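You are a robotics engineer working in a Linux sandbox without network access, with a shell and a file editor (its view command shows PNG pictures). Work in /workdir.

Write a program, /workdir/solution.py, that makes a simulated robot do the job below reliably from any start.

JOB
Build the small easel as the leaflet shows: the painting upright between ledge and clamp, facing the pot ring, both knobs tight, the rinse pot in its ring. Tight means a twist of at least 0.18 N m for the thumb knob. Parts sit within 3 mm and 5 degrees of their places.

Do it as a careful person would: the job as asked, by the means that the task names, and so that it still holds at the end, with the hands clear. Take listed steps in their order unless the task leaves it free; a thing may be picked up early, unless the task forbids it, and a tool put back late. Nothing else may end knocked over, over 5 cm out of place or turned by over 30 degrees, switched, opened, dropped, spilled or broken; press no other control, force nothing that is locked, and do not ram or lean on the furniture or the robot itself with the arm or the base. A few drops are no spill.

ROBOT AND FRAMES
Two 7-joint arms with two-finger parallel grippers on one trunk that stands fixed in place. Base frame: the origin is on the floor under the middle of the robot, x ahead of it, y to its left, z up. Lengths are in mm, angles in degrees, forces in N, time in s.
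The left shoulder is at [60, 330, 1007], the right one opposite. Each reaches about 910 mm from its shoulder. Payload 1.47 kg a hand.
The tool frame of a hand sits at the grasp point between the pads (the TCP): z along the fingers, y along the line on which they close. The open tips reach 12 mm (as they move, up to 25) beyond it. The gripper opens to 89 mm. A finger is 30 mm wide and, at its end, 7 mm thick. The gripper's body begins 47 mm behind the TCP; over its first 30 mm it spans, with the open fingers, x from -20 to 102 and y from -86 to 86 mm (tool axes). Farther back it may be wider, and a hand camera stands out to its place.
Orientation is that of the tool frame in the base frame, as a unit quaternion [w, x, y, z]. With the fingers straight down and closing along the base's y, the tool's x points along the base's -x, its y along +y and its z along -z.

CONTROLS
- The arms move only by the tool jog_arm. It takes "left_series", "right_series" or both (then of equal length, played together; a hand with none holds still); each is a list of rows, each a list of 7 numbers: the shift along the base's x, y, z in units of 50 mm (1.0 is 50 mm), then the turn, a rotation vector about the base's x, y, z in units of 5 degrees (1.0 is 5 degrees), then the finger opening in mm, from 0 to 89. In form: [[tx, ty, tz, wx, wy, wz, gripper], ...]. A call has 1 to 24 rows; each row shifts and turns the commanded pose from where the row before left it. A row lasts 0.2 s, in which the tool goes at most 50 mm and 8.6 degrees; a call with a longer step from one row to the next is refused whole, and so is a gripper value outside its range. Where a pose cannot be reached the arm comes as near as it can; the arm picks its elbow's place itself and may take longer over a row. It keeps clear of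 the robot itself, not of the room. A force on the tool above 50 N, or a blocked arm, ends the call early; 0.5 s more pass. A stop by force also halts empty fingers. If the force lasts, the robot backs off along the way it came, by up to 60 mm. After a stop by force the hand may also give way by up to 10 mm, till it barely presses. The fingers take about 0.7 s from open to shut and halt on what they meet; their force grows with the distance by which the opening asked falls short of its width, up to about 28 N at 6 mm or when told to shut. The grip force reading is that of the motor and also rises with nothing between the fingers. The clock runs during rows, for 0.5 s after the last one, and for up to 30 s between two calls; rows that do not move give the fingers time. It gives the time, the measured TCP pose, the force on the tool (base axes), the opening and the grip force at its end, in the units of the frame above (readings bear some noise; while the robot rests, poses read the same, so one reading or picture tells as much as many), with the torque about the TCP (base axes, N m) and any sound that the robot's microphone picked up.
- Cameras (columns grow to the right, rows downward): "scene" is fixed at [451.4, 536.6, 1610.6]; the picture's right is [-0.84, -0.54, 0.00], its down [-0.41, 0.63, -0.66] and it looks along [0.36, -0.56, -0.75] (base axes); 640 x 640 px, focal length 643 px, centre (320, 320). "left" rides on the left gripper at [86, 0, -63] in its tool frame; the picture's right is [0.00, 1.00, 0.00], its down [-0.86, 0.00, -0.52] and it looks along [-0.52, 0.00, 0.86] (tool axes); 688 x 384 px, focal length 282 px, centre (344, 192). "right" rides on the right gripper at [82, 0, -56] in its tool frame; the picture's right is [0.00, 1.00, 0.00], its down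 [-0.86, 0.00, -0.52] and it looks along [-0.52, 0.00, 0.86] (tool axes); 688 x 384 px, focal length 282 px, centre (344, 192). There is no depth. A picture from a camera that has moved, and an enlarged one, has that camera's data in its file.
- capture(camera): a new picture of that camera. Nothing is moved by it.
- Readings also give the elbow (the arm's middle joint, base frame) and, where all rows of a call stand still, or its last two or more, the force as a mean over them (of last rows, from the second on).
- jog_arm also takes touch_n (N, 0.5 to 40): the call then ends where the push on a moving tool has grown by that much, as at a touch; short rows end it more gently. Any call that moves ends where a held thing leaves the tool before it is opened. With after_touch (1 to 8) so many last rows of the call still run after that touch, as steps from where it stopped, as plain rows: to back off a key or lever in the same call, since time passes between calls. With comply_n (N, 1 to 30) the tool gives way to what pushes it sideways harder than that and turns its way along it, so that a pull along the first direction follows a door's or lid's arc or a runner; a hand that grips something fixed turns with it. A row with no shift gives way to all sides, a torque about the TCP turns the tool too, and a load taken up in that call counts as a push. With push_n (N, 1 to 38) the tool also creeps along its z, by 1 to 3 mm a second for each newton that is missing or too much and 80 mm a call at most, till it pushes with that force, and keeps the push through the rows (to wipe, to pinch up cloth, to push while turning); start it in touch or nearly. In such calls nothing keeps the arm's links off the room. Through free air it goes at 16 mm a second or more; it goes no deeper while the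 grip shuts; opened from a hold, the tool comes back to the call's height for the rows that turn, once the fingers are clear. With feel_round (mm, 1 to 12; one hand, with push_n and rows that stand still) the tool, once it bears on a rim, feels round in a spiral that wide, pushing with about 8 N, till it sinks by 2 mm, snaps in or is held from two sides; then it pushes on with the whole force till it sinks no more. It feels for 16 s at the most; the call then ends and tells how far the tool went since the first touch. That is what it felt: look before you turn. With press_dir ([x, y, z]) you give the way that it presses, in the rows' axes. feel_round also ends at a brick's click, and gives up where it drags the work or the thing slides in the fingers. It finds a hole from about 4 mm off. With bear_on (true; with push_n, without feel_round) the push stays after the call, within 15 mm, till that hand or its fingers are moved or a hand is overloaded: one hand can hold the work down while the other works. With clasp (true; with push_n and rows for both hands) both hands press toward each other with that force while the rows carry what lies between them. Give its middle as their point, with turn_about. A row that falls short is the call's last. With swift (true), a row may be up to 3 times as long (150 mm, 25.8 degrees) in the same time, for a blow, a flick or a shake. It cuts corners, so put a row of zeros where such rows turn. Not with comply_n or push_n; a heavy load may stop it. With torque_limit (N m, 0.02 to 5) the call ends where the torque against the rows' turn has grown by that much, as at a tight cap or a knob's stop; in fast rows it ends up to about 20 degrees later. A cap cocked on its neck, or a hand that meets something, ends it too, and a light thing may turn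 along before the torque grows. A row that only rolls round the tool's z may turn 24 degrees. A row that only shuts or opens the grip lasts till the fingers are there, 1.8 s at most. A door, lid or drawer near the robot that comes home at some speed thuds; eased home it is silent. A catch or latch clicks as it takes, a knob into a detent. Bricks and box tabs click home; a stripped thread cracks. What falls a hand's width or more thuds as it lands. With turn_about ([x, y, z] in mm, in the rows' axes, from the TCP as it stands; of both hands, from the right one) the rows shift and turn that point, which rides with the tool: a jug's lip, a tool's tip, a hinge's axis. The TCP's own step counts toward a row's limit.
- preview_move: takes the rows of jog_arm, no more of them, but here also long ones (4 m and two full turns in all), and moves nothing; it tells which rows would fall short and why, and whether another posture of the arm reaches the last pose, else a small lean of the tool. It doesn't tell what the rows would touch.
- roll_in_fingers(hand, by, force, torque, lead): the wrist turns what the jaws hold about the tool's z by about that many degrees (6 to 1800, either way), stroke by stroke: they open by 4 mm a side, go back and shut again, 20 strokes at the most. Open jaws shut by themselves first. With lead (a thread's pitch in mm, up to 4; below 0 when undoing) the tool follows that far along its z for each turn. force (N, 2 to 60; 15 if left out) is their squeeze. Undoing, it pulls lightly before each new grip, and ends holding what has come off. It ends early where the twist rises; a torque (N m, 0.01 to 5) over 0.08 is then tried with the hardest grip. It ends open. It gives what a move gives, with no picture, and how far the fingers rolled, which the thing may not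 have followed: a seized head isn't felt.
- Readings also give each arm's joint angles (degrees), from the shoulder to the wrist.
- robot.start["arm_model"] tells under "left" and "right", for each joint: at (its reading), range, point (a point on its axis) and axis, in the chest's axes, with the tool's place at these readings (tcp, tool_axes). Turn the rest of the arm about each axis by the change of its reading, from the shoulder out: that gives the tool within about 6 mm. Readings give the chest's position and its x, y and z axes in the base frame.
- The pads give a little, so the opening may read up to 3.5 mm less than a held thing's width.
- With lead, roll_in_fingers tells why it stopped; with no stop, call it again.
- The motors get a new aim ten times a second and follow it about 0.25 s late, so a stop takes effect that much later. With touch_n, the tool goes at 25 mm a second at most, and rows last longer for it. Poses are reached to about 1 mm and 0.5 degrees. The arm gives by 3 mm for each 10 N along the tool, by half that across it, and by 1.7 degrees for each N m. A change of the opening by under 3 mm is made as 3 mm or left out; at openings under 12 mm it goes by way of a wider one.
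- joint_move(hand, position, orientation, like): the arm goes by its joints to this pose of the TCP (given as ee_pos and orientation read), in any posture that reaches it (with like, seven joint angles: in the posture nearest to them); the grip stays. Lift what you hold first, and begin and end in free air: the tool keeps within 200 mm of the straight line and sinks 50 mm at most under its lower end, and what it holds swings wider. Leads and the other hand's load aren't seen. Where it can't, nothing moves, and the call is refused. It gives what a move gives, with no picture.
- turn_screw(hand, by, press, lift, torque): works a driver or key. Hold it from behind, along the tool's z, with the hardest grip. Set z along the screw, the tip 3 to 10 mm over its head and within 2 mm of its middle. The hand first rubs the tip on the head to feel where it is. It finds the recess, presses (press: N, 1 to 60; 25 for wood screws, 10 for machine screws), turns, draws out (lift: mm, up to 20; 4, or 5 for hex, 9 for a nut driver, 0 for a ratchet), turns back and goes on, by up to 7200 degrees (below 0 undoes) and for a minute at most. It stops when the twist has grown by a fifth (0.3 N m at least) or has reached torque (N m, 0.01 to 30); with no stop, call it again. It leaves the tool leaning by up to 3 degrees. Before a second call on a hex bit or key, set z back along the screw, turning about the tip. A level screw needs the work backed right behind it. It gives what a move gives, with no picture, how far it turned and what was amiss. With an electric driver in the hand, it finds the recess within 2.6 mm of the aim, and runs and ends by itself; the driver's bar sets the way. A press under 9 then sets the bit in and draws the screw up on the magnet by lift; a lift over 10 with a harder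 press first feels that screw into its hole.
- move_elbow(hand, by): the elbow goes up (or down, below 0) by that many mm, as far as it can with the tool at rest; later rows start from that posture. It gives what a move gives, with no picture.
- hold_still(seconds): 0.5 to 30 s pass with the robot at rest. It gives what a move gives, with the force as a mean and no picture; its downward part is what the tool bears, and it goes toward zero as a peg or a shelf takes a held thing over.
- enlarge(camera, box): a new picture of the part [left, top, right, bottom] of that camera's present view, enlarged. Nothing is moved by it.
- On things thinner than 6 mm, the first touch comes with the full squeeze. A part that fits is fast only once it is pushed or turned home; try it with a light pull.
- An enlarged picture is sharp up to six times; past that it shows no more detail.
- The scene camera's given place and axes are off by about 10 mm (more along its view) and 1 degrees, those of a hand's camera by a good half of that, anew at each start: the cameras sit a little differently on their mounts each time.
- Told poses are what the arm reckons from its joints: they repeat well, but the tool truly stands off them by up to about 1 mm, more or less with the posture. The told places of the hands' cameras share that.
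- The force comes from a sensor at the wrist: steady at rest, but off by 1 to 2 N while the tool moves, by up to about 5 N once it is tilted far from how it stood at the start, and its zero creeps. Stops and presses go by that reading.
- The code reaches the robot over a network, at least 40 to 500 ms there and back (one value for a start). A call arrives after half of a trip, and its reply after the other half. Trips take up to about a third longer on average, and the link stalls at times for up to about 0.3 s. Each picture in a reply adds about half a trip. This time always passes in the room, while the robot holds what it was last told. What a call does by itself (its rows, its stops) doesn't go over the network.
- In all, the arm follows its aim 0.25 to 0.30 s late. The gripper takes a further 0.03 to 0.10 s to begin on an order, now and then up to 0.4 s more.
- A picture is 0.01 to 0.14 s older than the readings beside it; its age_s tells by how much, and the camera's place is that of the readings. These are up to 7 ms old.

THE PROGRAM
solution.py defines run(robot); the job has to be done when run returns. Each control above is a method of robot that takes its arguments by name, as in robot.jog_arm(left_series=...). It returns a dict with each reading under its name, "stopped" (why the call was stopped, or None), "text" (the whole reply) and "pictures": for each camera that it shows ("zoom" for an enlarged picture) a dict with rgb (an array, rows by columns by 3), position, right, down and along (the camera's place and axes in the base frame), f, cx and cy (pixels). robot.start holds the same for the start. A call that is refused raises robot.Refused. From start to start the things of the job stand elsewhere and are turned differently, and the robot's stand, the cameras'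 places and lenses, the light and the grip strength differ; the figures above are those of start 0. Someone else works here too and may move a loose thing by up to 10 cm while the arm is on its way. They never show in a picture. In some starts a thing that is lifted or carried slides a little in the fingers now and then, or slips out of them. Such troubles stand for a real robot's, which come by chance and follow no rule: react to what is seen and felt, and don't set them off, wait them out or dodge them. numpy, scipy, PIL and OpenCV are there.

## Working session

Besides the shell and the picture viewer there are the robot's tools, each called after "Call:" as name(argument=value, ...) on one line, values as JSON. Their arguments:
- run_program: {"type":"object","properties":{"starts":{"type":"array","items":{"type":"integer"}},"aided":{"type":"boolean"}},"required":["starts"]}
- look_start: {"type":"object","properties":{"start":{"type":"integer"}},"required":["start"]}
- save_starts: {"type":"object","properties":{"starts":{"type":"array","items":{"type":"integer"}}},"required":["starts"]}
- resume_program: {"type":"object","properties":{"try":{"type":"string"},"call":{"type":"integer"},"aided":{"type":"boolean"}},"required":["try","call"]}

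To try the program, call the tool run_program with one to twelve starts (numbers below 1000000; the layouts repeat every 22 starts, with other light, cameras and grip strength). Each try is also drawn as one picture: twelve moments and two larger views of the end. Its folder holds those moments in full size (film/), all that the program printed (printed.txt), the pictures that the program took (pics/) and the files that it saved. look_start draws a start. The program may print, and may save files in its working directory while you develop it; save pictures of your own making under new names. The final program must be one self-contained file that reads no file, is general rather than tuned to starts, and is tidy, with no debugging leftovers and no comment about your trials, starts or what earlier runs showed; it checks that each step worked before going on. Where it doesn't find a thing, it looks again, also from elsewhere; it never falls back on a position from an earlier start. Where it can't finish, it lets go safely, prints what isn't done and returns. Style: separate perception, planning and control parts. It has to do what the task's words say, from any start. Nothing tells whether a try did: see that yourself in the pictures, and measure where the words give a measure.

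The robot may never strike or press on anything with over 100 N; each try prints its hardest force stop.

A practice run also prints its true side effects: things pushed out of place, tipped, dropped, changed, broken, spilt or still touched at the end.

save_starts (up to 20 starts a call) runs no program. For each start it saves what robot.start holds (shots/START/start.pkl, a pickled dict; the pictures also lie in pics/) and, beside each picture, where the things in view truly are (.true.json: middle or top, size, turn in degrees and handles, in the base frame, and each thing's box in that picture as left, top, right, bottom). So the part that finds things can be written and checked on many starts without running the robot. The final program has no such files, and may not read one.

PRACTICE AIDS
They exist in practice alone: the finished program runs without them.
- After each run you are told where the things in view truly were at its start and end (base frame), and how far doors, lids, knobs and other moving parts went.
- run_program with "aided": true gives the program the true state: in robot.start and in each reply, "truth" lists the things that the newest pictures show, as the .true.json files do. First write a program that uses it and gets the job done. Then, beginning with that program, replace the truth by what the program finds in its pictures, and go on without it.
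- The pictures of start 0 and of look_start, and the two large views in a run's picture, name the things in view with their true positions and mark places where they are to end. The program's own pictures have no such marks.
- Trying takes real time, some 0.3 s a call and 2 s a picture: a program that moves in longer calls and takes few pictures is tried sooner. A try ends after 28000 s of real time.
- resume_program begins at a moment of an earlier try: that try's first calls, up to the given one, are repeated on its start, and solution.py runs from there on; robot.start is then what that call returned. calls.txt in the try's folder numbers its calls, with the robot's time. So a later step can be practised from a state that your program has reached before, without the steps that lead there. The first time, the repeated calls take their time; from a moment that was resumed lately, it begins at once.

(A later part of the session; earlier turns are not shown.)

```bash
cd /workdir/dev; cat build.sh; cat dbg.py; cat src/00_head.py src/10_parts.py
```

```text
#!/bin/bash
# usage: build.sh [extra files appended]  -> ../solution.py and ./sol.py (importable, no extras)
cd /workdir/dev; cat src/*.py > sol.py; cat src/*.py "$@" > ../solution.py; python3 -m py_compile ../solution.py && wc -l ../solution.py


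# ---------------- dev wrapper ----------------
import pickle, os, time, traceback, builtins
np.set_printoptions(precision=1, suppress=True, linewidth=200)
KIND={'easel base':'base','easel mast':'mast','spacer block':'spacer','canvas ledge':'ledge','balloon painting':'painting','canvas clamp':'clamp','head rail':'rail','rinse pot':'pot','thumb knob':'knob','canvas stand':'stand'}
OPT={}
def flat_truth(tr):
    if isinstance(tr,dict):
        if 'things' in tr: return tr['things']
        return [t for v in tr.values() for t in flat_truth(v)]
    return list(tr or [])
class Rec:
    def __init__(s,robot,n=0):
        s.r=robot; s.start=robot.start; s.Refused=robot.Refused; s.n=n; s.log=open('log.txt','w'); s.f=open('rec.pkl','wb'); s.truth=[]; s.t=0
        s.keep('start',{},robot.start)
    def keep(s,name,k,r):
        d={a:b for a,b in r.items() if a!='pictures'}; d['pictures']={c:{a:(b if a!='rgb' else np.shape(b)) for a,b in p.items()} for c,p in (r.get('pictures') or {}).items()}
        pickle.dump(('call',s.n,name,k,d),s.f); s.f.flush()
        if r.get('pictures') and r.get('truth'):
            new=flat_truth(r['truth']); s.truth=[(s.n,t) for t in new]+[(n,t) for n,t in s.truth if n>s.n-3]
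    def say(s,*a): builtins.print(*a,file=s.log); s.log.flush()
    def __getattr__(s,name):
        def call(**k):
            if name=='roll_in_fingers' and OPT.get('skip_roll'): return {'stopped':'skipped twist','text':'','fingers rolled':2200}
            try: r=getattr(s.r,name)(**k)
            except s.Refused as e: s.say('  REFUSED',name,np.array(k.get('like',0)),np.array(k.get('position',0)),str(e)[:200]); raise
            s.n+=1; s.keep(name,k,r); s.t=r.get('time',s.t)
            h=k.get('hand') or ('left' if 'left_series' in k else 'right')
            a={a:(b if not a.endswith('series') else (len(b),np.round(np.sum(b,0)*[50,50,50,5,5,5,1/len(b)],1).tolist())) for a,b in k.items() if a not in('like','orientation','position','press_dir')}
            if name in('capture','enlarge'): s.say(' ',s.n,name,k['camera']); return r
            extra=[l[:260] for l in r['text'].split('\n') if not l.startswith(('left_','right_','time','chest','stopped')) and 'joints allow' not in l and l.strip()][:4]
            s.say(' ',s.n,name[:5],h[0],*[b if x.endswith('series') else f'{x}={b}' for x,b in a.items() if x!='hand'],np.array(k['like']).round() if 'like' in k else '','dq%.0f'%np.abs(np.array(k['like'])-r[h+'_joint angles']).max() if 'like' in k else '','t=%.0f'%s.t,'p',r.get(h+'_ee_pos'),'F',r.get(h+'_wrist_force'),'g',r.get(h+'_finger_gap'),('STOP '+r['stopped'][:110]) if r['stopped'] else '',extra or '')
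            return r
        return call
def state_of(j):
    w=j.world
    return dict(arms={h:{k:(v if k!='held' else None) for k,v in a.__dict__.items()} for h,a in w.arms.items()},things=[(t.kind,t.T.copy(),t.place) for t in w.things],
        held={h:(w.things.index(a.held) if a.held in w.things else None) for h,a in w.arms.items()},world={k:v for k,v in w.__dict__.items() if k not in('arms','things')},gaps=dict(j.control.asked_gap),tight=set(j.tight),used=j.eyes.used,
        first={c:{**p,'rgb':np.shape(p['rgb'])} for c,p in j.eyes.first_pictures.items()})
def job_from(st,robot):
    w=World({}); w.__dict__.update(st['world'])
    for h,d in st['arms'].items():
        a=Arm.__new__(Arm); a.__dict__.update(d); w.arms[h]=a
    for k,T,p in st['things']:
        t=Thing(k,T.copy()); t.place=p; w.things.append(t)
    for h,i in st['held'].items(): w.arms[h].held=None if i is None else w.things[i]
    c=Control.__new__(Control); c.robot=robot; c.world=w; c.planner=Planner(w); c.asked_gap=dict(st['gaps'])
    e=Eyes.__new__(Eyes); e.control,e.world,e.planner,e.used=c,w,c.planner,st['used']; e.first_pictures={k:{**p,'rgb':np.zeros(p['rgb'],np.uint8)} for k,p in st['first'].items()}
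    j=Job.__new__(Job); j.control,j.world,j.planner,j.eyes=c,w,c.planner,e; j.tight=set(st.get('tight',()))
    return j
def versus(R,t):
    ts=[x for n,x in R.truth if KIND.get(x['name'])==t.kind]
    if not ts: return '%s %s'%(t.kind,t.middle)
    x=min(ts,key=lambda x:norm(np.array(x['centre'])-t.middle)); k=2 if t.kind=='mast' and abs(t.T[2,2])<.5 else 0
    return '%s %s err %s yaw %.1f/%s tilt %.1f/%s'%(t.kind,t.middle,t.middle-x['centre'],yaw_of(t.T[:,k])-90*(k==2),x['yaw'],np.degrees(np.arccos(min(1,abs(t.T[2,2])))),x.get('tilt'))
def instrument(j,R):
    global print, fit
    def print(*a): builtins.print(*a); R.say('!!',*a,traceback.format_exc() if isinstance(a[-1],Exception) and not isinstance(a[-1],Trouble) else '')
    plain=fit; last=[]
    def fit(views,models,*a,**k):
        plain(views,models,*a,**k); last[:]=models
    def enc(a):
        return ('things',[j.world.things.index(x) for x in a]) if isinstance(a,list) else ('arm',a.name) if isinstance(a,Arm) else ('thing',j.world.things.index(a)) if isinstance(a,Thing) and a in j.world.things else ('val',a)
    def wrap(obj,name,after=None,snap=True):
        f=getattr(obj,name)
        def g(*a,**k):
            if snap: pickle.dump(('state',R.n,name,[enc(x) for x in a],state_of(j)),R.f); R.f.flush()
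            t=time.process_time()
            if name in('mount','place_base','recover','find_missing','adjust'): R.say('==',name,*[x for x in a],'call',R.n,'t=%.0f'%R.t)
            r=f(*a,**k)
            if after: R.say('#',name,after(r,*a),'cpu %.1f'%(time.process_time()-t))
            return r
        setattr(obj,name,g)
    sup=lambda: ' '.join('%s:%.2f/%d'%(m.thing.kind[:3],m.support,m.seen) for m in last)
    W=j.world
    offs=lambda: ' '.join('%s%s'%(t.kind[:3],j.offset(t)) for t in W.things if t.mounted and t.kind in('painting','clamp'))
    tr=lambda: ' '.join(versus(R,t) for t in W.things if t.mounted and t.kind in('painting','clamp'))
    wrap(j.eyes,'survey',lambda r:'edge %s '%W.table_edge+' '.join('%s %s'%(c,step_between(np.eye(4),E)) for c,E in W.lens_errors.items())+''.join('\n#    %s'%versus(R,t) for t in W.things))
    wrap(j.eyes,'find_missing',lambda r,*a:W.missing())
    wrap(j.eyes,'before_pick',lambda r,arm,t:versus(R,t))
    wrap(j.eyes,'before_placing',lambda r,arm,p:versus(R,arm.held)+' | '+sup())
    wrap(j.eyes,'after_placing',lambda r,arm,t:'%s %s | %s | %d %s'%(r,versus(R,t),sup(),0,offs()))
    wrap(j.eyes,'between_fingers',lambda r,arm,t:'%s %s'%(r,sup()))
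    wrap(j.eyes,'find_on_easel',lambda r,k,n:'%s %s %s'%(k,n,W.seated(k,n) and versus(R,W.seated(k,n))))
    wrap(j.eyes,'inspect',lambda r,a:'%s | %s | %s\n#    %s'%([t.kind for t in r],sup(),offs(),tr()))
    wrap(j,'nudge',lambda r,*a:a[1:],False); wrap(j,'work_down',lambda r,*a:a[2],False)
    wrap(j.eyes,'find_stud',lambda r,t,v:versus(R,t),False)
    wrap(j,'adjust',lambda r,t:t.kind); wrap(j,'feel_for_stud',lambda r,*a:r,False); wrap(j,'tighten',lambda r,*a:r,False)
    wrap(j,'mount'); wrap(j,'place_base',lambda r:'%s %s'%(r,versus(R,W.one('base')))); wrap(j,'recover')
    wrap(j,'lower',lambda r,arm,seat,*a:'height %.1f lateral %s'%(r,apply(inv(seat.T),arm.held.T[:3,3])[:2]),False)
    wrap(j.planner,'next_move',lambda m,*a:'%s %s cost %.1f table %s hook %s toolz %s -> %s'%(m.arm.name,m.thing.middle,m.cost,m.seat.on_table,m.hook,m.pick.poses[0][:3,2].round(2).tolist(),m.place.poses[0][:3,2].round(2).tolist()),False)
def run(robot):
    if 'resume' in OPT:
        n,st=pickle.load(open(OPT['resume'],'rb')); R=Rec(robot,n); j=job_from(st,R); j.control.note(robot.start); j.eyes.survey=lambda: None
    else: R=Rec(robot); j=Job(R)
    instrument(j,R)
    try: (OPT.get('main') or Job.run)(j)
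    except Exception:
        R.say(traceback.format_exc()); builtins.print(traceback.format_exc()[-500:])
    import resource; R.say('END t=%.0f cpu %.0f mem %d'%(R.t,time.process_time(),resource.getrusage(0).ru_maxrss//1024))
"""Builds the small easel: masts, spacers, ledge, painting, clamp, head rail, knobs, rinse pot.

Sections: geometry and part models, robot model, perception, planning, control, the job.
Lengths are in mm, angles in degrees, and a pose is a 4 x 4 matrix in the robot's base frame.
"""
import itertools
from collections import namedtuple

import cv2
import numpy as np
from scipy.sparse.csgraph import dijkstra
from scipy.spatial.transform import Rotation


class Trouble(Exception):
    """A step did not go as planned; it may be tried again."""


# ======================================================================================
# Geometry
# ======================================================================================
X, Y, Z = np.eye(3)
inv, norm = np.linalg.inv, np.linalg.norm


def unit(v):
    v = np.asarray(v, float)
    return v / np.maximum(norm(v, axis=-1, keepdims=True), 1e-12)


def pose(p=(0, 0, 0), R=np.eye(3)):
    T = np.eye(4)
    T[:3, :3], T[:3, 3] = R, p
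    return T


def shift(x=0., y=0., z=0.):
    return pose((x, y, z))


def twist(v):
    """Pose from a shift and a rotation vector."""
    return pose(v[:3], Rotation.from_rotvec(np.radians(v[3:6])).as_matrix())


def turn(axis, angle):
    return twist(np.r_[0, 0, 0, unit(axis) * angle])


def apply(T, points):
    return np.asarray(points, float) @ T[:3, :3].T + T[:3, 3]


def frame(p, y, z):
    """Pose at p with the given z axis and its y axis as near to y as can be."""
    z = unit(z)
    x = unit(np.cross(y, z))
    return pose(p, np.array([x, np.cross(z, x), z]).T)


def step_between(A, B):
    """Shift and rotation vector, in base axes, that lead from pose A to pose B."""
    spin = Rotation.from_matrix(B[:3, :3] @ A[:3, :3].T).as_rotvec()
    return np.r_[B[:3, 3] - A[:3, 3], np.degrees(spin)]


def apart(A, B):
    """Distance and angle between two poses."""
    d = step_between(A, B)
    return norm(d[:3]), norm(d[3:])


def blend(A, B, t):
    d = step_between(A, B) * t
    return pose(A[:3, 3] + d[:3], twist(d)[:3, :3] @ A[:3, :3])


def heading(angle):
    return np.array([np.cos(np.radians(angle)), np.sin(np.radians(angle)), 0.])


def yaw_of(v):
    return np.degrees(np.arctan2(v[1], v[0]))


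def box(lo, hi, T=np.eye(4)):
    """A box as its middle pose and half sizes."""
    lo, hi = np.asarray(lo, float), np.asarray(hi, float)
    return T @ pose((lo + hi) / 2), np.abs(hi - lo) / 2


def box_distances(points, boxes):
    """Signed distances of points (..., 3) from each of the boxes: (..., boxes)."""
    R = np.concatenate([T[:3, :3] for T, _ in boxes], axis=1)
    offset = np.concatenate([T[:3, 3] @ T[:3, :3] for T, _ in boxes])
    d = np.abs(points @ R - offset) - np.concatenate([half for _, half in boxes])
    a, b, c = d[..., 0::3], d[..., 1::3], d[..., 2::3]
    outside = np.sqrt(np.maximum(a, 0) ** 2 + np.maximum(b, 0) ** 2 + np.maximum(c, 0) ** 2)
    return outside + np.minimum(np.maximum(np.maximum(a, b), c), 0)


def hidden(points, eye, boxes, balls=()):
    """Which of the points (n, 3) have a box or a ball between themselves and the eye."""
    rays = eye - points
    covered = np.zeros(len(points), bool)
    if len(boxes):
        R = np.concatenate([T[:3, :3] for T, _ in boxes], axis=1)
        start = points @ R - np.concatenate([T[:3, 3] @ T[:3, :3] for T, _ in boxes])
        half, pace = np.concatenate([half for _, half in boxes]) - .4, rays @ R + 1e-9
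        ends = np.array([(-half - start) / pace, (half - start) / pace])
        ends = ends.reshape(2, len(points), len(boxes), 3)
        enters, leaves = ends.min(0).max(-1), ends.max(0).min(-1)
        covered |= (np.maximum(enters, 0) < np.minimum(leaves, 1)).any(1)
    if len(balls):
        to_ball, away = balls[:, :3] - eye, -unit(rays)
        along = away @ to_ball.T
        covered |= (((to_ball ** 2).sum(1) - along ** 2 < balls[:, 3] ** 2) & (along > 0)
                    & (along < norm(rays, axis=1)[:, None])).any(1)
    return covered


def fill_with_balls(boxes, largest=14.):
    """Balls (x, y, z, radius) that roughly fill the boxes."""
    balls = []
    for T, half in boxes:
        r = np.clip(half.min(), 4., largest)
        spans = [np.linspace(-max(h - r, 0), max(h - r, 0), int(np.ceil(max(h - r, 0) / r)) + 1)
                 for h in half]
        centres = apply(T, list(itertools.product(*spans)))
        balls.append(np.c_[centres, np.full(len(centres), r)])
    return np.concatenate(balls)


def carried(T, balls):
    """Balls moved by one pose or by a stack of poses."""
    centres = balls[:, :3] @ np.swapaxes(T[..., :3, :3], -1, -2) + T[..., None, :3, 3]
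    return np.concatenate([centres, np.broadcast_to(balls[:, 3:], centres.shape[:-1] + (1,))], -1)


def moved(T, v):
    """Poses (..., 4, 4) shifted by vectors (..., 3) in base axes."""
    T = T + np.zeros(np.shape(v)[:-1] + (4, 4))
    T[..., :3, 3] += v
    return T


def clearance(balls, boxes):
    """The least gap between balls (..., n, 4) and the boxes."""
    centres = balls[..., :3].reshape(-1, 3)
    lo, hi = centres.min(0, initial=1e4), centres.max(0, initial=-1e4)
    near = [(T, half) for T, half in boxes
            if norm(np.clip(T[:3, 3], lo, hi) - T[:3, 3]) < norm(half) + 150] or boxes[:1]
    return (box_distances(balls[..., :3], near).min(-1) - balls[..., 3]).min(-1)


def gap_between(balls, others):
    """The least gap between balls (..., n, 4) and other balls (m, 4)."""
    a, b = balls[..., :3], others[:, :3]
    square = (a * a).sum(-1)[..., None] - 2 * a @ b.T + (b * b).sum(-1)
    return (np.sqrt(np.maximum(square, 0)) - balls[..., 3:] - others[:, 3]).min((-1, -2))


# ======================================================================================
# Part models
# ======================================================================================
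TABLE_Z = 740.
MAST_X = 55.            # the masts stand this far to either side of the easel's middle
MAST_WOOD, MAST_TIP = 239., 261.                # from a mast's foot to its shoulder and stud's tip
HEIGHTS = dict(spacer=34., ledge=60., painting=74., clamp=198., rail=239., knob=253.)   # likewise
MAST_FRAME = shift(0, 23, 54) @ turn(X, -10)    # top of the socket block; z along the masts
MAST_PLAY = .9          # a mast sags back by this angle in its socket
RING = shift(70, -56, 16)                       # floor of the pot ring
RING_GRIPS = [(axis, 57, [apply(RING, (0, 0, 8))]) for axis in (X, Y)]
PLATE, STAND_FOOT = 16., 8.                     # heights above the table
LEAFLET_LEAN = 30.
# Lit faces against the table's colour: mean and spread of log brightness, red/green, blue/green.
PAINTS = dict(table=((-.03, 0, 0), (.22, .07, .11)), light=((.25, -.03, .04), (.13, .06, .09)),
              dark=((-.75, .27, -.2), (.33, .1, .17)), black=((-1.2, .06, .12), (.5, .11, .12)),
              green=((-.6, -.9, .17), (.3, .28, .12)), white=((.3, -.17, .25), (.33, .08, .12)),
              red=((-1.2, 1.5, -.3), (.7, .6, .5)), linen=((-.4, -.08, .15), (.5, .1, .14)),
              brass=((0, -.05, -.4), (.5, .12, .7)))
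UPRIGHT_PAINTS = ("red", "linen")       # the painting's front and back; they are seen in the shade


class Shape:
    """A rigid part in its own frame: boxes that bound it, and samples of its edges and faces.

    An edge sample is a row of: point, tangent, the normals of the two faces that meet there, and
    for the outline of a drum its signed radius. A face sample is: point, normal, paint.
    """

    def __init__(self):
        self.boxes = []         # bound the part
        self.solids = []        # lie within it, and so hide its own edges
        self.edges = np.zeros((0, 13))
        self.skin = np.zeros((0, 7))
        self.grips = []         # closing axis, width, points that the pads may be set on
        self.same = [np.eye(4)]     # turns that leave the part as it is

    def add_edge(self, a, b, n1, n2, spacing=6., radius=0.):
        a, b = np.asarray(a, float), np.asarray(b, float)
        n = int(np.clip(norm(b - a) / spacing, 2, 24))
        points = a + np.outer((np.arange(n) + 1) / (n + 1), b - a)
        rest = np.tile(np.r_[unit(b - a), unit(n1), unit(n2), radius], (n, 1))
        self.edges = np.vstack([self.edges, np.c_[points, rest]])

    def add_skin(self, points, normal, paint):
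        rows = [np.r_[point, normal, list(PAINTS).index(paint)] for point in points]
        self.skin = np.vstack([self.skin, rows])

    def add_box(self, lo, hi, paint, T=np.eye(4), spacing=6., skip=lambda middle: False):
        self.boxes.append(box(lo, hi, T))
        self.solids.append(self.boxes[-1])
        ends = np.array([lo, hi], float)
        for k, i, j in ((0, 1, 2), (1, 2, 0), (2, 0, 1)):
            for si, sj in itertools.product((0, 1), repeat=2):
                a = ends.copy()
                a[:, i], a[:, j] = ends[si, i], ends[sj, j]
                if not skip(a.mean(0)):
                    self.add_edge(*apply(T, a), T[:3, i] * (2 * si - 1), T[:3, j] * (2 * sj - 1),
                                  spacing)
        counts = np.round((ends[1] - ends[0]) / (5 * spacing)).astype(int)
        for k, side in itertools.product(range(3), (0, 1)):
            spans = [np.linspace(a, b, 2 * n + 1)[1::2] for a, b, n in zip(*ends, counts)]
            spans[k] = [ends[side, k]]
            if paint and all(len(span) for span in spans):
                self.add_skin(apply(T, list(itertools.product(*spans))), T[:3, k] * (2 * side - 1),
                              paint)

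    def add_rectangle(self, middle, width, depth, up=1, T=np.eye(4), spacing=3.5):
        """The rim of a hole, or a label, in a face that looks up or down."""
        corners = apply(T, np.add(middle, np.array(
            [[-1, -1, 0], [1, -1, 0], [1, 1, 0], [-1, 1, 0]]) * [width / 2, depth / 2, 0]))
        for k in range(4):
            self.add_edge(corners[k - 1], corners[k], T[:3, 2] * up, T[:3, 2] * up, spacing)

    def add_circle(self, middle, radius, up=1, outer=False, n=24):
        for angle in np.arange(n) * 360 / n:
            d = heading(angle)
            row = np.r_[middle + radius * d, np.cross(Z, d), Z * up, d if outer else Z * up, 0]
            self.edges = np.vstack([self.edges, row])

    def add_drum(self, radius, bottom, top, paint, rims=(-1, 1), spacing=3.):
        self.boxes.append(box((-radius, -radius, bottom), (radius, radius, top)))
        self.solids.append(box(*np.array([[-1, -1, 0], [1, 1, 0]]) * radius * .7
                               + [Z * bottom, Z * top]))
        for side in (-1, 1):
            self.add_edge(Z * bottom, Z * top, 0 * Z, 0 * Z, spacing, side * radius)
            if side in rims:
                self.add_circle(Z * (top if side > 0 else bottom), radius, side, True,
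                                int(np.clip(2 * radius, 8, 32)))
        for d in [heading(angle) for angle in range(0, 360, 45)] if paint else []:
            self.add_skin([radius * d + Z * (bottom + top) / 2], d, paint)

    def finish(self, *turns):
        """Completes the shape; the turns are the ways it lies on a table, the usual one first."""
        corners = np.concatenate([apply(T, half * list(itertools.product((-1, 1), repeat=3)))
                                  for T, half in self.boxes])
        self.middle = (corners.min(0) + corners.max(0)) / 2
        self.radius = norm(corners - self.middle, axis=1).max()
        self.rests = []
        for T in (turns or (np.eye(4),)):
            middle = apply(T, self.middle)
            self.rests.append(shift(-middle[0], -middle[1], -apply(T, corners)[:, 2].min()) @ T)
        self.balls = fill_with_balls(self.boxes)
        return self

    def rest_like(self, T):
        """The number of the way of lying that is nearest to the pose T."""
        return int(np.argmax([max((T @ S)[2, :3] @ rest[2, :3] for S in self.same)
                              for rest in self.rests]))


def flat(T):
    """The pose on the table that is nearest to T."""
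    return shift(*T[:2, 3], TABLE_Z) @ turn(Z, yaw_of(T[:, 0]))


def spins(n):
    return [turn(Z, 360 * k / n) for k in range(n)]


def base_shape():
    s = Shape()
    s.add_box((-119.6, -92.1, 0), (119.6, 92.1, 15), None, spacing=10, skip=lambda m: m[2] < 10)
    s.add_box((-85, -20, -33), (85, 20, 0), "light", MAST_FRAME, skip=lambda m: m[2] < -30)
    for side in (-1, 1):
        s.add_rectangle((side * MAST_X, 0, 0), 16.5, 16.5, T=MAST_FRAME)
    s.add_rectangle((-50, -56, 16.3), 90.5, 30.5, spacing=6)
    for radius in (25.6, 29):
        s.add_circle(apply(RING, (0, 0, 12)), radius)
    s.boxes.append(box((-29, -29, 0), (29, 29, 12), RING))
    s.add_skin([(x, y, 16) for x in (-107, -55, 15, 108) for y in (-82, -22, 80)], Z, "dark")
    s.add_skin([(x, -47, 16) for x in (-80, -60, -40, -20)], Z, "white")
    s.grips = [(MAST_FRAME[:3, 1], 40, [apply(MAST_FRAME, (x, 0, -12)) for x in (0, -25, 25)])]
    return s.finish()


def stud_shape(s):
    s.add_drum(2.9, MAST_WOOD, MAST_TIP, None, rims=(1,), spacing=1.5)
    return s


def mast_shape():
    s = Shape()
    s.add_box((-8, -8, 6), (8, 8, MAST_WOOD - 6), "light", spacing=5,
              skip=lambda m: abs(m[2] - MAST_WOOD / 2) > 9)
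    for T in spins(4):
        side, beside = T[:3, 0], T[:3, 1]
        for z, up in ((0, -1), (MAST_WOOD, 1)):
            end, slope = 6 * side + z * Z, side + Z * up / 3
            s.add_edge(end - 6 * beside, end + 6 * beside, Z * up, slope, spacing=2)
            s.add_edge(end + 6 * beside, end + 2 * side + 8 * beside - 6 * up * Z,
                       slope, beside + Z * up / 3)
    s.solids.append(box((-6, -6, 0), (6, 6, MAST_WOOD)))
    s.boxes = [box((-8, -8, 0), (8, 8, MAST_WOOD))]
    stud_shape(s)
    s.grips = [(axis, 16, [Z * z for z in (130, 110, 90, 150)]) for axis in (X, Y)]
    s.same = spins(4)
    return s.finish(turn(Y, 90))


def spacer_shape():
    s = Shape()
    s.add_box((-13.9, -13.9, 0), (13.9, 13.9, 26), "black", spacing=3)
    s.add_rectangle((0, 0, 26), 17.6, 17.6)
    s.add_rectangle((0, 0, 0), 17.6, 17.6, -1)
    s.grips = [(axis, 28, [Z * 13]) for axis in (X, Y)]
    s.same = spins(4) + [T @ shift(z=26) @ turn(X, 180) for T in spins(4)]
    return s.finish(np.eye(4), turn(X, 90))


def ledge_shape():
    s = Shape()
    s.add_box((-110, -34, 0), (110, 18, 14), "light", skip=lambda m: m[1] < -33 and m[2] > 13)
    s.add_box((-110, -34, 14), (110, -29.5, 21), None, skip=lambda m: m[2] < 15)
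    for side, (z, up) in itertools.product((-1, 1), ((0, -1), (14, 1))):
        s.add_rectangle((side * MAST_X, 0, z), 18, 18, up, spacing=2.5)
    s.grips = [(Y, 52, [np.array([x, -8, 7]) for x in (0, -40, 40, -80, 80, -92, 92)])]
    return s.finish(np.eye(4), turn(X, 180), turn(X, 90), turn(X, -90))


def clamp_shape():
    s = Shape()
    s.add_box((-80, -32.7, 0), (80, 17.8, 20), "green", skip=lambda m: m[2] < 1 and abs(m[0]) > 70)
    for side in (-1, 1):
        s.add_rectangle((side * MAST_X, 0, 20), 18, 18, spacing=2.5)
        s.add_rectangle((side * MAST_X, 0, 6), 18, 18, -1, spacing=2.5)
        s.add_edge((side * 80, -28.7, 6), (side * 80, 13.8, 6), X * side, -Z)
    for y, side in ((-28.7, 1), (13.8, -1)):
        s.add_edge((-80, y, 0), (80, y, 0), Y * side, -Z)
    s.solids = [box((-80, -32.7, 6), (80, 17.8, 20)), box((-80, -32.7, 0), (80, -28.7, 6)),
                box((-80, 13.8, 0), (80, 17.8, 6))]
    s.grips = [(Y, 51, [np.array([x, -7.5, 12]) for x in (0, -20, 20)])]
    return s.finish(np.eye(4), turn(X, 180), turn(X, 90), turn(X, -90))


def rail_shape():
    s = Shape()
    s.add_box((-80, -13, 0), (80, 13, 14), "dark", spacing=5)
    for side, (z, up) in itertools.product((-1, 1), ((0, -1), (14, 1))):
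        s.add_circle(np.array([side * MAST_X, 0, z]), 5, up, n=10)
    points = [np.array([x, 0, 7]) for x in (0, -20, 20)]
    s.grips = [(Y, 26, points), (Z, 14, points)]
    s.same = spins(2) + [T @ shift(z=14) @ turn(X, 180) for T in spins(2)]
    return s.finish(np.eye(4), turn(X, 90))


def painting_shape(thickness=17.):
    s, half = Shape(), thickness / 2
    s.add_box((-90, -half, 0), (90, half, 130), None)
    s.add_skin([(x, 0, 130) for x in range(-80, 81, 20)], Z, "white")
    for side in (-1, 1):
        s.add_skin([(side * 90, 0, z) for z in (30, 70, 110)], X * side, "white")
    for side, paint in ((-1, "red"), (1, "linen")):
        s.add_skin([(x, side * half, z) for x in range(-45, 46, 18) for z in (114, 124)], Y * side, paint)
    s.grips = [(Y, 17, [np.array([x, 0, 118]) for x in (0, -25, 25, -50, 50, -72, 72)])]
    return s.finish(np.eye(4), turn(X, -90), turn(X, 90))


def stand_shape():
    s = Shape()
    s.add_box((-60, -35, 0), (60, 35, 8), "dark")
    for side in (-1, 1):
        s.add_box((-60, min(side * 9.5, side * 21), 8), (60, max(side * 9.5, side * 21), 40), "dark",
                  skip=lambda m: m[2] < 9)
    s.same = spins(2)
    return s.finish()


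def knob_shape():
    s = Shape()
    s.add_drum(14.4, 5, 18, "black")
    s.add_drum(9, 0, 5, None, rims=(-1,))
    s.add_circle(0 * Z, 3, -1, n=6)
    round_about = np.array([heading(angle) for angle in range(0, 360, 45)])
    s.add_skin(np.vstack([10 * round_about, 5 * round_about[::2]]) + Z * 18, Z, "black")
    s.add_skin(12 * round_about + Z * 5, -Z, "black")
    s.add_skin(6 * round_about[::2], -Z, "brass")
    s.grips = [(heading(a), 29, [Z * 12]) for a in np.arange(0, 180, 22.5)]
    s.same = spins(16)
    return s.finish(np.eye(4), turn(X, 180), turn(X, 90))


def pot_shape():
    s = Shape()
    s.add_drum(23.5, 2, 50, "white", spacing=5)
    s.boxes = [box((-23.5, -23.5, 0), (23.5, 23.5, 50))]
    s.add_circle(Z * 50, 20.5)
    round_about = np.array([heading(angle) for angle in range(0, 360, 30)])
    s.add_skin(np.vstack([22 * round_about, 15 * round_about[::2]]) + Z * 50, Z, "white")
    s.add_skin(15 * round_about, -Z, "white")
    s.grips = [(heading(a), 47, [Z * 36]) for a in np.arange(0, 180, 22.5)]
    s.same = spins(16)
    return s.finish(np.eye(4), turn(X, 180), turn(X, 90))


def leaflet_shape():
    s = Shape()
    board = turn(X, -LEAFLET_LEAN)
    s.add_box((-210, 0, 0), (210, 2, 302), None, board, spacing=15, skip=lambda m: m[1] > .5)
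    s.add_skin(apply(board, [(x, 0, z) for x in range(-180, 181, 45) for z in (30, 130, 230, 280)]),
               -board[:3, 1], "white")
    s.boxes.append(box((-210, 0, 70), (210, 40, 302), board))
    return s.finish()


SHAPES = dict(base=base_shape(), mast=mast_shape(), spacer=spacer_shape(), ledge=ledge_shape(),
              painting=painting_shape(), stand=stand_shape(), clamp=clamp_shape(),
              rail=rail_shape(), knob=knob_shape(), pot=pot_shape(), leaflet=leaflet_shape())
SQUEEZED_PAINTING = painting_shape(11.)     # the canvas gives in the grip
STUD = stud_shape(Shape())
END_FOR_END = shift(z=MAST_WOOD) @ turn(X, 180)     # turns a mast round
KIT = (["clamp", "ledge", "painting"], ["mast", "mast", "rail", "pot"],
       ["spacer", "spacer", "knob", "knob"])    # from the easiest to find to the hardest


class Thing:
    """One part and where it is believed to be."""

    def __init__(self, kind, T):
        self.kind, self.shape, self.T = kind, SHAPES[kind], T
        self.place = None       # the number of its seat, once it is mounted

    @property
    def mounted(self):
        return self.place is not None

    @property
    def middle(self):
        return apply(self.T, self.shape.middle)

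    def boxes(self, T=None):
        T = self.T if T is None else T
        return [(T @ B, half) for B, half in self.shape.boxes]
```

```bash
cd /workdir/dev; cat src/70_job.py
```

```text
# ======================================================================================
# The job
# ======================================================================================
STEPS = [("mast", 0), ("mast", 1), ("spacer", 0), ("spacer", 1), ("ledge", 0), ("painting", 0),
         ("clamp", 0), ("rail", 0), ("knob", 0), ("knob", 1), ("pot", 0)]
KNOB_TORQUE = .27       # N m
KNOB_TRAVEL = 1800      # a knob turns at least this far down its stud
HOME = 4.5              # a part that touches down within this height of its seat is in it
ATTEMPTS = 8


class Job:
    """Builds the easel step by step, checks each step, and tries again where one goes wrong."""

    def __init__(self, robot):
        self.control = Control(robot)
        self.world, self.planner = self.control.world, self.control.planner
        self.eyes = Eyes(self.control)
        self.tight = set()      # the numbers of the knobs that are

    def pick(self, move):
        """Takes hold of a part on the table; gives the pose to lift it to."""
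        arm, thing, control = move.arm, move.thing, self.control
        opening = move.hook or move.grasp.width + OPEN_TO_PICK
        control.go(arm, move.pick.postures[0], self.planner.route_balls(arm, move.pick))
        control.grip(arm, opening)
        planned = thing.T
        self.eyes.before_pick(arm, thing)
        if max(apart(planned @ move.grasp.T, thing.T @ move.grasp.T)) > 9:
            raise Trouble(f"the {thing.kind} lies elsewhere")
        above, *down, grasp, _, lifted = thing.T @ inv(planned) @ move.pick.poses
        descent = down[:3] if move.hook else [down[0], grasp]
        control.glide(arm, *descent, touch_n=8)
        there = apart(arm.T, descent[-1])[0] < 4 and self.eyes.between_fingers(arm, thing)
        if there and move.hook:
            control.glide(arm, *down[3:], grasp, pace=4)
            thing.T = grasp @ inv(move.grasp.T)
        if not (there and control.close_on(arm, thing, move.grasp)):
            control.grip(arm, opening)
            if there and move.hook:     # lets the painting settle back with its stand
                control.glide(arm, *down[:1:-1], pace=4)
                thing.T = planned
            control.glide(arm, above, pace=8)
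            raise Trouble(f"the {thing.kind} could not be gripped")
        return lifted

    def lower(self, arm, seat, touch=6., pace=20.):
        """Lowers a held part toward its seat till it touches; gives how high above it that is."""
        self.control.glide(arm, moved(seat.T @ inv(arm.in_hand), -8 * seat.up), pace=pace, touch_n=touch)
        middle = arm.held.shape.middle
        return (apply(arm.held.T, middle) - apply(seat.T, middle)) @ seat.up

    def withdraw(self, move):
        """Opens the hand and takes it away from a seat."""
        arm, opening = move.arm, OPEN_TO_PICK if move.seat.on_table else OPEN_TO_LEAVE
        self.control.release(arm, move.grasp.width + opening)
        self.control.glide(arm, moved(arm.T, move.place.out), pace=12)

    def put_down(self, move):
        """Sets a held part on the table."""
        arm = move.arm
        self.control.go(arm, move.place.postures[0], self.planner.route_balls(arm, move.place))
        self.control.glide(arm, moved(move.seat.T @ inv(arm.in_hand), Z * 30), pace=10)
        self.lower(arm, move.seat)
        self.withdraw(move)
        move.thing.T = move.seat.T

    def empty_hand(self, arm):
        """Sets what a hand holds on a free part of the table."""
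        move = self.planner.putting_down(arm)
        if not move:
            raise Trouble(f"no room to put the {arm.held.kind} down")
        self.put_down(move)

    def place_base(self):
        """Sets the base where both arms reach all along the masts; tells whether it is there."""
        base = self.world.one("base")
        moves = (self.planner.direct_move(base, Seat(T)) for T in self.planner.working_places(base)[:40:8])
        carry = next(filter(None, moves), None)
        move = carry or self.planner.towing(base)
        if not move:
            raise Trouble("the base cannot be reached")
        lifted = self.pick(move)
        if carry:
            self.control.glide(move.arm, lifted, pace=8)
            self.put_down(move)
        else:
            self.control.glide(move.arm, move.place.poses[-3], pace=5)
            self.withdraw(move)
        base.T, base.place = flat(base.T), 0
        views = [self.eyes.whole(move.arm.name), self.eyes.whole("scene")]
        if not (self.eyes.relocate(base, views, 30) or self.eyes.relocate(base, views, 130)):
            raise Trouble("the base is not where it was set down")
        return carry and max(apart(base.T, move.seat.T)) < 12

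    def line_up(self, arm, seat_now):
        """Brings a held part exactly over its seat, which may have shifted; gives that seat."""
        for _ in range(3):
            self.eyes.before_placing(arm, entry_of(arm.held, seat_now()))
            seat = seat_now()
            above = moved(seat.T @ inv(arm.in_hand), seat.way[0])
            change = max(apart(arm.T, above))
            if change > 25:
                raise Trouble(f"the {arm.held.kind} is far from where it should be")
            self.control.glide(arm, above, pace=6)
            if change < 3.5:
                break
        return seat

    def feel_for_stud(self, arm, seat):
        """Sets a knob on its stud here and there till the stud enters it; tells whether it did."""
        def height_at(spot):
            aim = Seat(seat.T @ shift(*spot), seat.way)
            self.control.glide(arm, moved(arm.T, seat.up * 4),
                               moved(aim.T @ inv(arm.in_hand), seat.way[-1]), pace=4)
            return self.lower(arm, aim, touch=4, pace=1.5)
        on_tip = height_at(X * 3.5)
        spots = grid((-2.5, -2.5), (2.6, 2.6), .25, 0)
        chance = np.exp(-(spots ** 2).sum(1) / 2)
        for _ in range(12):
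            if height_at(spots[chance.argmax()]) < on_tip - 1.5:
                return True
            landed = apply(inv(seat.T), arm.held.T[:3, 3]) * [1, 1, 0]
            chance *= 1 - .8 * np.exp(-(norm(spots - landed, axis=1) / .7) ** 4)
        return False

    def work_down(self, arm, seat, height):
        """Rocks and presses a part that binds on its way; drawing it back would lift its guide."""
        in_hand, middle = arm.in_hand, pose(apply(arm.in_hand, arm.held.shape.middle))
        for rock in (0, 3, -3, 6, -6):
            if height > HOME:
                arm.in_hand = middle @ turn(Y, rock) @ inv(middle) @ in_hand
                self.control.glide(arm, moved(seat.T @ inv(arm.in_hand), seat.up * height), pace=3)
                height = self.lower(arm, seat, 12)

    def insert(self, arm, seat_now):
        """Lines a held part up with its seat and lowers it home."""
        kind, control = arm.held.kind, self.control
        for attempt in range(4):
            seat = self.line_up(arm, seat_now)
            way = [moved(seat.T @ inv(arm.in_hand), v) for v in seat.way]
            control.glide(arm, way[-1], pace=6)
            if kind == "knob":
                if self.feel_for_stud(arm, seat):
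                    return None
            else:
                height, entered = self.lower(arm, seat), max(seat.guided, HOME)
                if height > entered and attempt > 1 and kind != "painting":
                    control.rows(arm, [np.zeros(7)] * 8, push_n=8, feel_round=4,
                                 press_dir=(-seat.up).tolist())
                    height = self.lower(arm, seat)
                if height <= entered:
                    return self.work_down(arm, seat, height)
            control.glide(arm, moved(arm.T, seat.up * 4), *way[::-1], pace=8)
        raise Trouble(f"the {kind} does not go into its place")

    def tighten(self, arm, travel):
        """Screws a knob down; tells whether the twist rose, and not before it had turned that far."""
        arm.held = None
        for _ in range(6):
            reply = self.control.call("roll_in_fingers", hand=arm.name, by=1080, lead=1, torque=KNOB_TORQUE)
            travel -= reply["fingers rolled"]
            if reply["stopped"] and ("twist" not in reply["stopped"] or travel <= 0):
                return "twist" in reply["stopped"]
        return False

    def leave(self, move, number, travel=0):
        """Finishes a part that is down in its seat, lets go of it and looks how it sits."""
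        arm, thing = move.arm, move.thing
        if thing.kind == "knob" and self.tighten(arm, travel):
            self.tight.add(number)
        self.withdraw(move)
        thing.T, thing.place = seat_for(self.world, thing.kind, number).T, number
        if not self.eyes.after_placing(arm, thing):
            self.world.things.remove(thing)
            raise Trouble(f"the {thing.kind} is not seen in its place")

    def bring(self, kind, number):
        """Brings a part into its seat, or nearer to that."""
        world, control = self.world, self.control
        seat, move = seat_for(world, kind, number), None
        for arm in world.arms.values():
            if arm.held:    # a painting is safer in the hand than on its edge
                move = self.planner.placing(arm, seat) if kind == "painting" else None
                move or self.empty_hand(arm)
        loose = [thing for thing in world.all(kind) if not thing.mounted]
        if not loose:
            raise Trouble(f"no {kind} is to be seen")
        move = move or self.planner.next_move(loose, seat)
        arm = move.arm
        if not move.seat.on_table:
            lookout = self.planner.watching(move)
            control.go(world.arms[OTHER[arm.name]], REST if lookout is None else lookout)
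        if move.pick:
            control.glide(arm, self.pick(move), pace=10)
        if move.seat.on_table:
            return self.put_down(move)
        control.go(arm, move.place.postures[0], self.planner.route_balls(arm, move.place))
        self.insert(arm, lambda: seat_for(world, kind, number).turned(inv(seat.T) @ move.seat.T))
        return self.leave(move, number, KNOB_TRAVEL)

    def adjust(self, thing):
        """Takes hold of a mounted part again and sets it right, if a hand can get at it."""
        number, control = thing.place, self.control
        move = self.planner.adjusting(thing, seat_for(self.world, thing.kind, number))
        if not move:
            return
        arm, lookout = move.arm, self.planner.watching(move)
        control.go(self.world.arms[OTHER[arm.name]], REST if lookout is None else lookout)
        control.grip(arm, move.grasp.width + OPEN_TO_LEAVE)
        control.go(arm, move.pick.postures[-1], self.planner.route_balls(arm, move.pick))
        control.glide(arm, thing.T @ move.grasp.T, touch_n=8)
        if not control.close_on(arm, thing, move.grasp):
            self.withdraw(move)
            self.world.things.remove(thing)
            raise Trouble(f"the {thing.kind} could not be gripped again")
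        if thing.kind != "knob":
            control.glide(arm, moved(arm.T, move.seat.way[0]), pace=3)
            control.glide(arm, moved(move.seat.T @ inv(arm.in_hand), move.seat.way[0]), pace=5, touch_n=10)
            self.lower(arm, move.seat)
        self.leave(move, number)

    def offset(self, thing):
        """How a mounted part's middle is shifted and turned from its seat, in the seat's axes."""
        seat, middle = seat_for(self.world, thing.kind, thing.place), pose(thing.shape.middle)
        return step_between(np.eye(4), inv(seat.T @ middle) @ thing.T @ middle)

    def is_home(self, thing):
        """Whether a mounted part is all the way down and, if it is a knob, tight."""
        return self.offset(thing)[2] < HOME and (thing.kind != "knob" or thing.place in self.tight)

    def is_right(self, kind, number):
        """Whether a step's part sits as the job asks."""
        thing = self.world.seated(kind, number)
        if not (thing and self.is_home(thing)):
            return False
        off = self.offset(thing)
        return norm(off[:3]) < 3 and norm(off[3:5 if kind in ("knob", "pot") else 6]) < 5

    def nudge(self, seat, spot, way, slants, beyond, touch):
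        """Pushes gently with shut fingers; spot and way are given in a seat's axes."""
        control, way = self.control, seat.T[:3, :3] @ unit(way)
        found = self.planner.nudging(apply(seat.T, spot), way, slants)
        if found:
            arm, route = found
            before, on = route.poses
            control.grip(arm, 0)
            control.go(arm, route.postures[0], self.planner.route_balls(arm, route, 0))
            control.glide(arm, moved(on, -8 * way), pace=10)
            control.glide(arm, moved(on, beyond * way), pace=1, touch_n=touch)
            control.glide(arm, moved(arm.T, -4 * way), pace=1)
            control.glide(arm, before, pace=10)

    def square_up(self):
        """Pushes the painting to the middle and back on the masts, and levels the clamp on it."""
        painting, clamp = self.world.seated("painting", 0), self.world.seated("clamp", 0)

        def faults():
            aside = self.offset(painting)[0]
            return np.sign(aside) * (abs(aside) > 1.7), clamp and abs(self.offset(clamp)[3]) > 3.2
        for attempt in range(4):
            if not (painting and any(faults())):
                break
            self.eyes.inspect([painting] + [clamp] * bool(clamp))
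            (side, tipped), seat = faults(), seat_for(self.world, "painting", 0)
            if side and attempt < 2:
                self.nudge(seat, (side * 90, 0, 60), -side * X, (40, 55, 70), attempt * .7, 6)
            elif tipped and attempt < 3:
                self.nudge(seat, (0, -7, 100), Y, (25, 40, 55), 2.5, 2.5)
                self.nudge(seat_for(self.world, "clamp", 0), (0, -31.7, 20), Y - Z, (0,), 3, 4)
        return True

    def look_over(self):
        """Looks at the whole easel, and forgets the parts that are not in their places."""
        parts = [thing for thing in self.world.things if thing.mounted and thing.kind != "base"]
        for thing in self.eyes.inspect(parts):
            self.world.things.remove(thing)
        return True

    def mount(self, kind, number):
        """Does one step of the leaflet, or a part of it; tells whether the next step can follow."""
        thing = self.world.seated(kind, number)
        if not thing:
            self.bring(kind, number)
        elif not self.is_home(thing):
            self.adjust(thing)
        thing = self.world.seated(kind, number)
        return thing and self.is_home(thing)

    def recover(self, kind=None, number=None):
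        """After a trouble: gets the hands clear, and finds the parts that were lost."""
        near = None
        for arm in self.world.arms.values():
            thing = arm.held
            if arm.lost_hold():
                self.control.release(arm, arm.held_gap + OPEN_TO_LEAVE)
                if thing.kind == "base":
                    thing.T, thing.place = flat(thing.T), 0
                else:
                    near = thing.middle
                    self.world.things.remove(thing)
            away = self.planner.escape(arm)
            if away is not None:
                self.control.glide(arm, moved(arm.T, away), touch_n=10)
            if arm.held and arm.held.kind == "base":
                self.empty_hand(arm)
                thing.place = 0
        if any(kind in kinds for kinds in self.world.missing()) and not self.world.seated(kind, number):
            self.tight.discard(number if kind == "knob" else None)
            self.eyes.find_on_easel(kind, number)
        self.eyes.find_missing(near)

    def persist(self, step, *arguments):
        """Repeats a step till it is done; tells whether it was."""
        troubled = False
        for _ in range(ATTEMPTS):
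            try:
                if troubled:
                    self.recover(*arguments)
                troubled = False
                if step(*arguments):
                    return True
            except (Trouble, ValueError, LookupError) as trouble:
                print("Trouble:", trouble)
                troubled = True
        return False

    def build(self):
        """Does the steps in their order, then checks them all; gives those that are not done."""
        if not self.persist(self.place_base):
            return STEPS
        for k, step in enumerate(STEPS):
            if not self.persist(self.mount, *step):
                return STEPS[k:]
            self.persist(self.square_up)
        self.persist(self.look_over)
        for step in STEPS:
            self.persist(self.mount, *step)
        self.persist(self.square_up)
        return [step for step in STEPS if not self.is_right(*step)]

    def clear_hands(self):
        """Sets down whatever the hands still hold and takes them away from the work."""
        for arm in self.world.arms.values():
            if arm.held:
                self.empty_hand(arm)
        for arm in self.world.arms.values():
            self.control.go(arm, REST)
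        return True

    def run(self):
        try:
            self.eyes.survey()
            left = self.build()
        except Trouble as trouble:
            print("Trouble:", trouble)
            left = STEPS
        clear = self.persist(self.clear_hands)
        if left or not clear:
            print("Not done:", ", ".join([kind for kind, _ in left] + ["hands clear"] * (not clear)))
        else:
            print("The easel is built.")


def run(robot):
    Job(robot).run()
```

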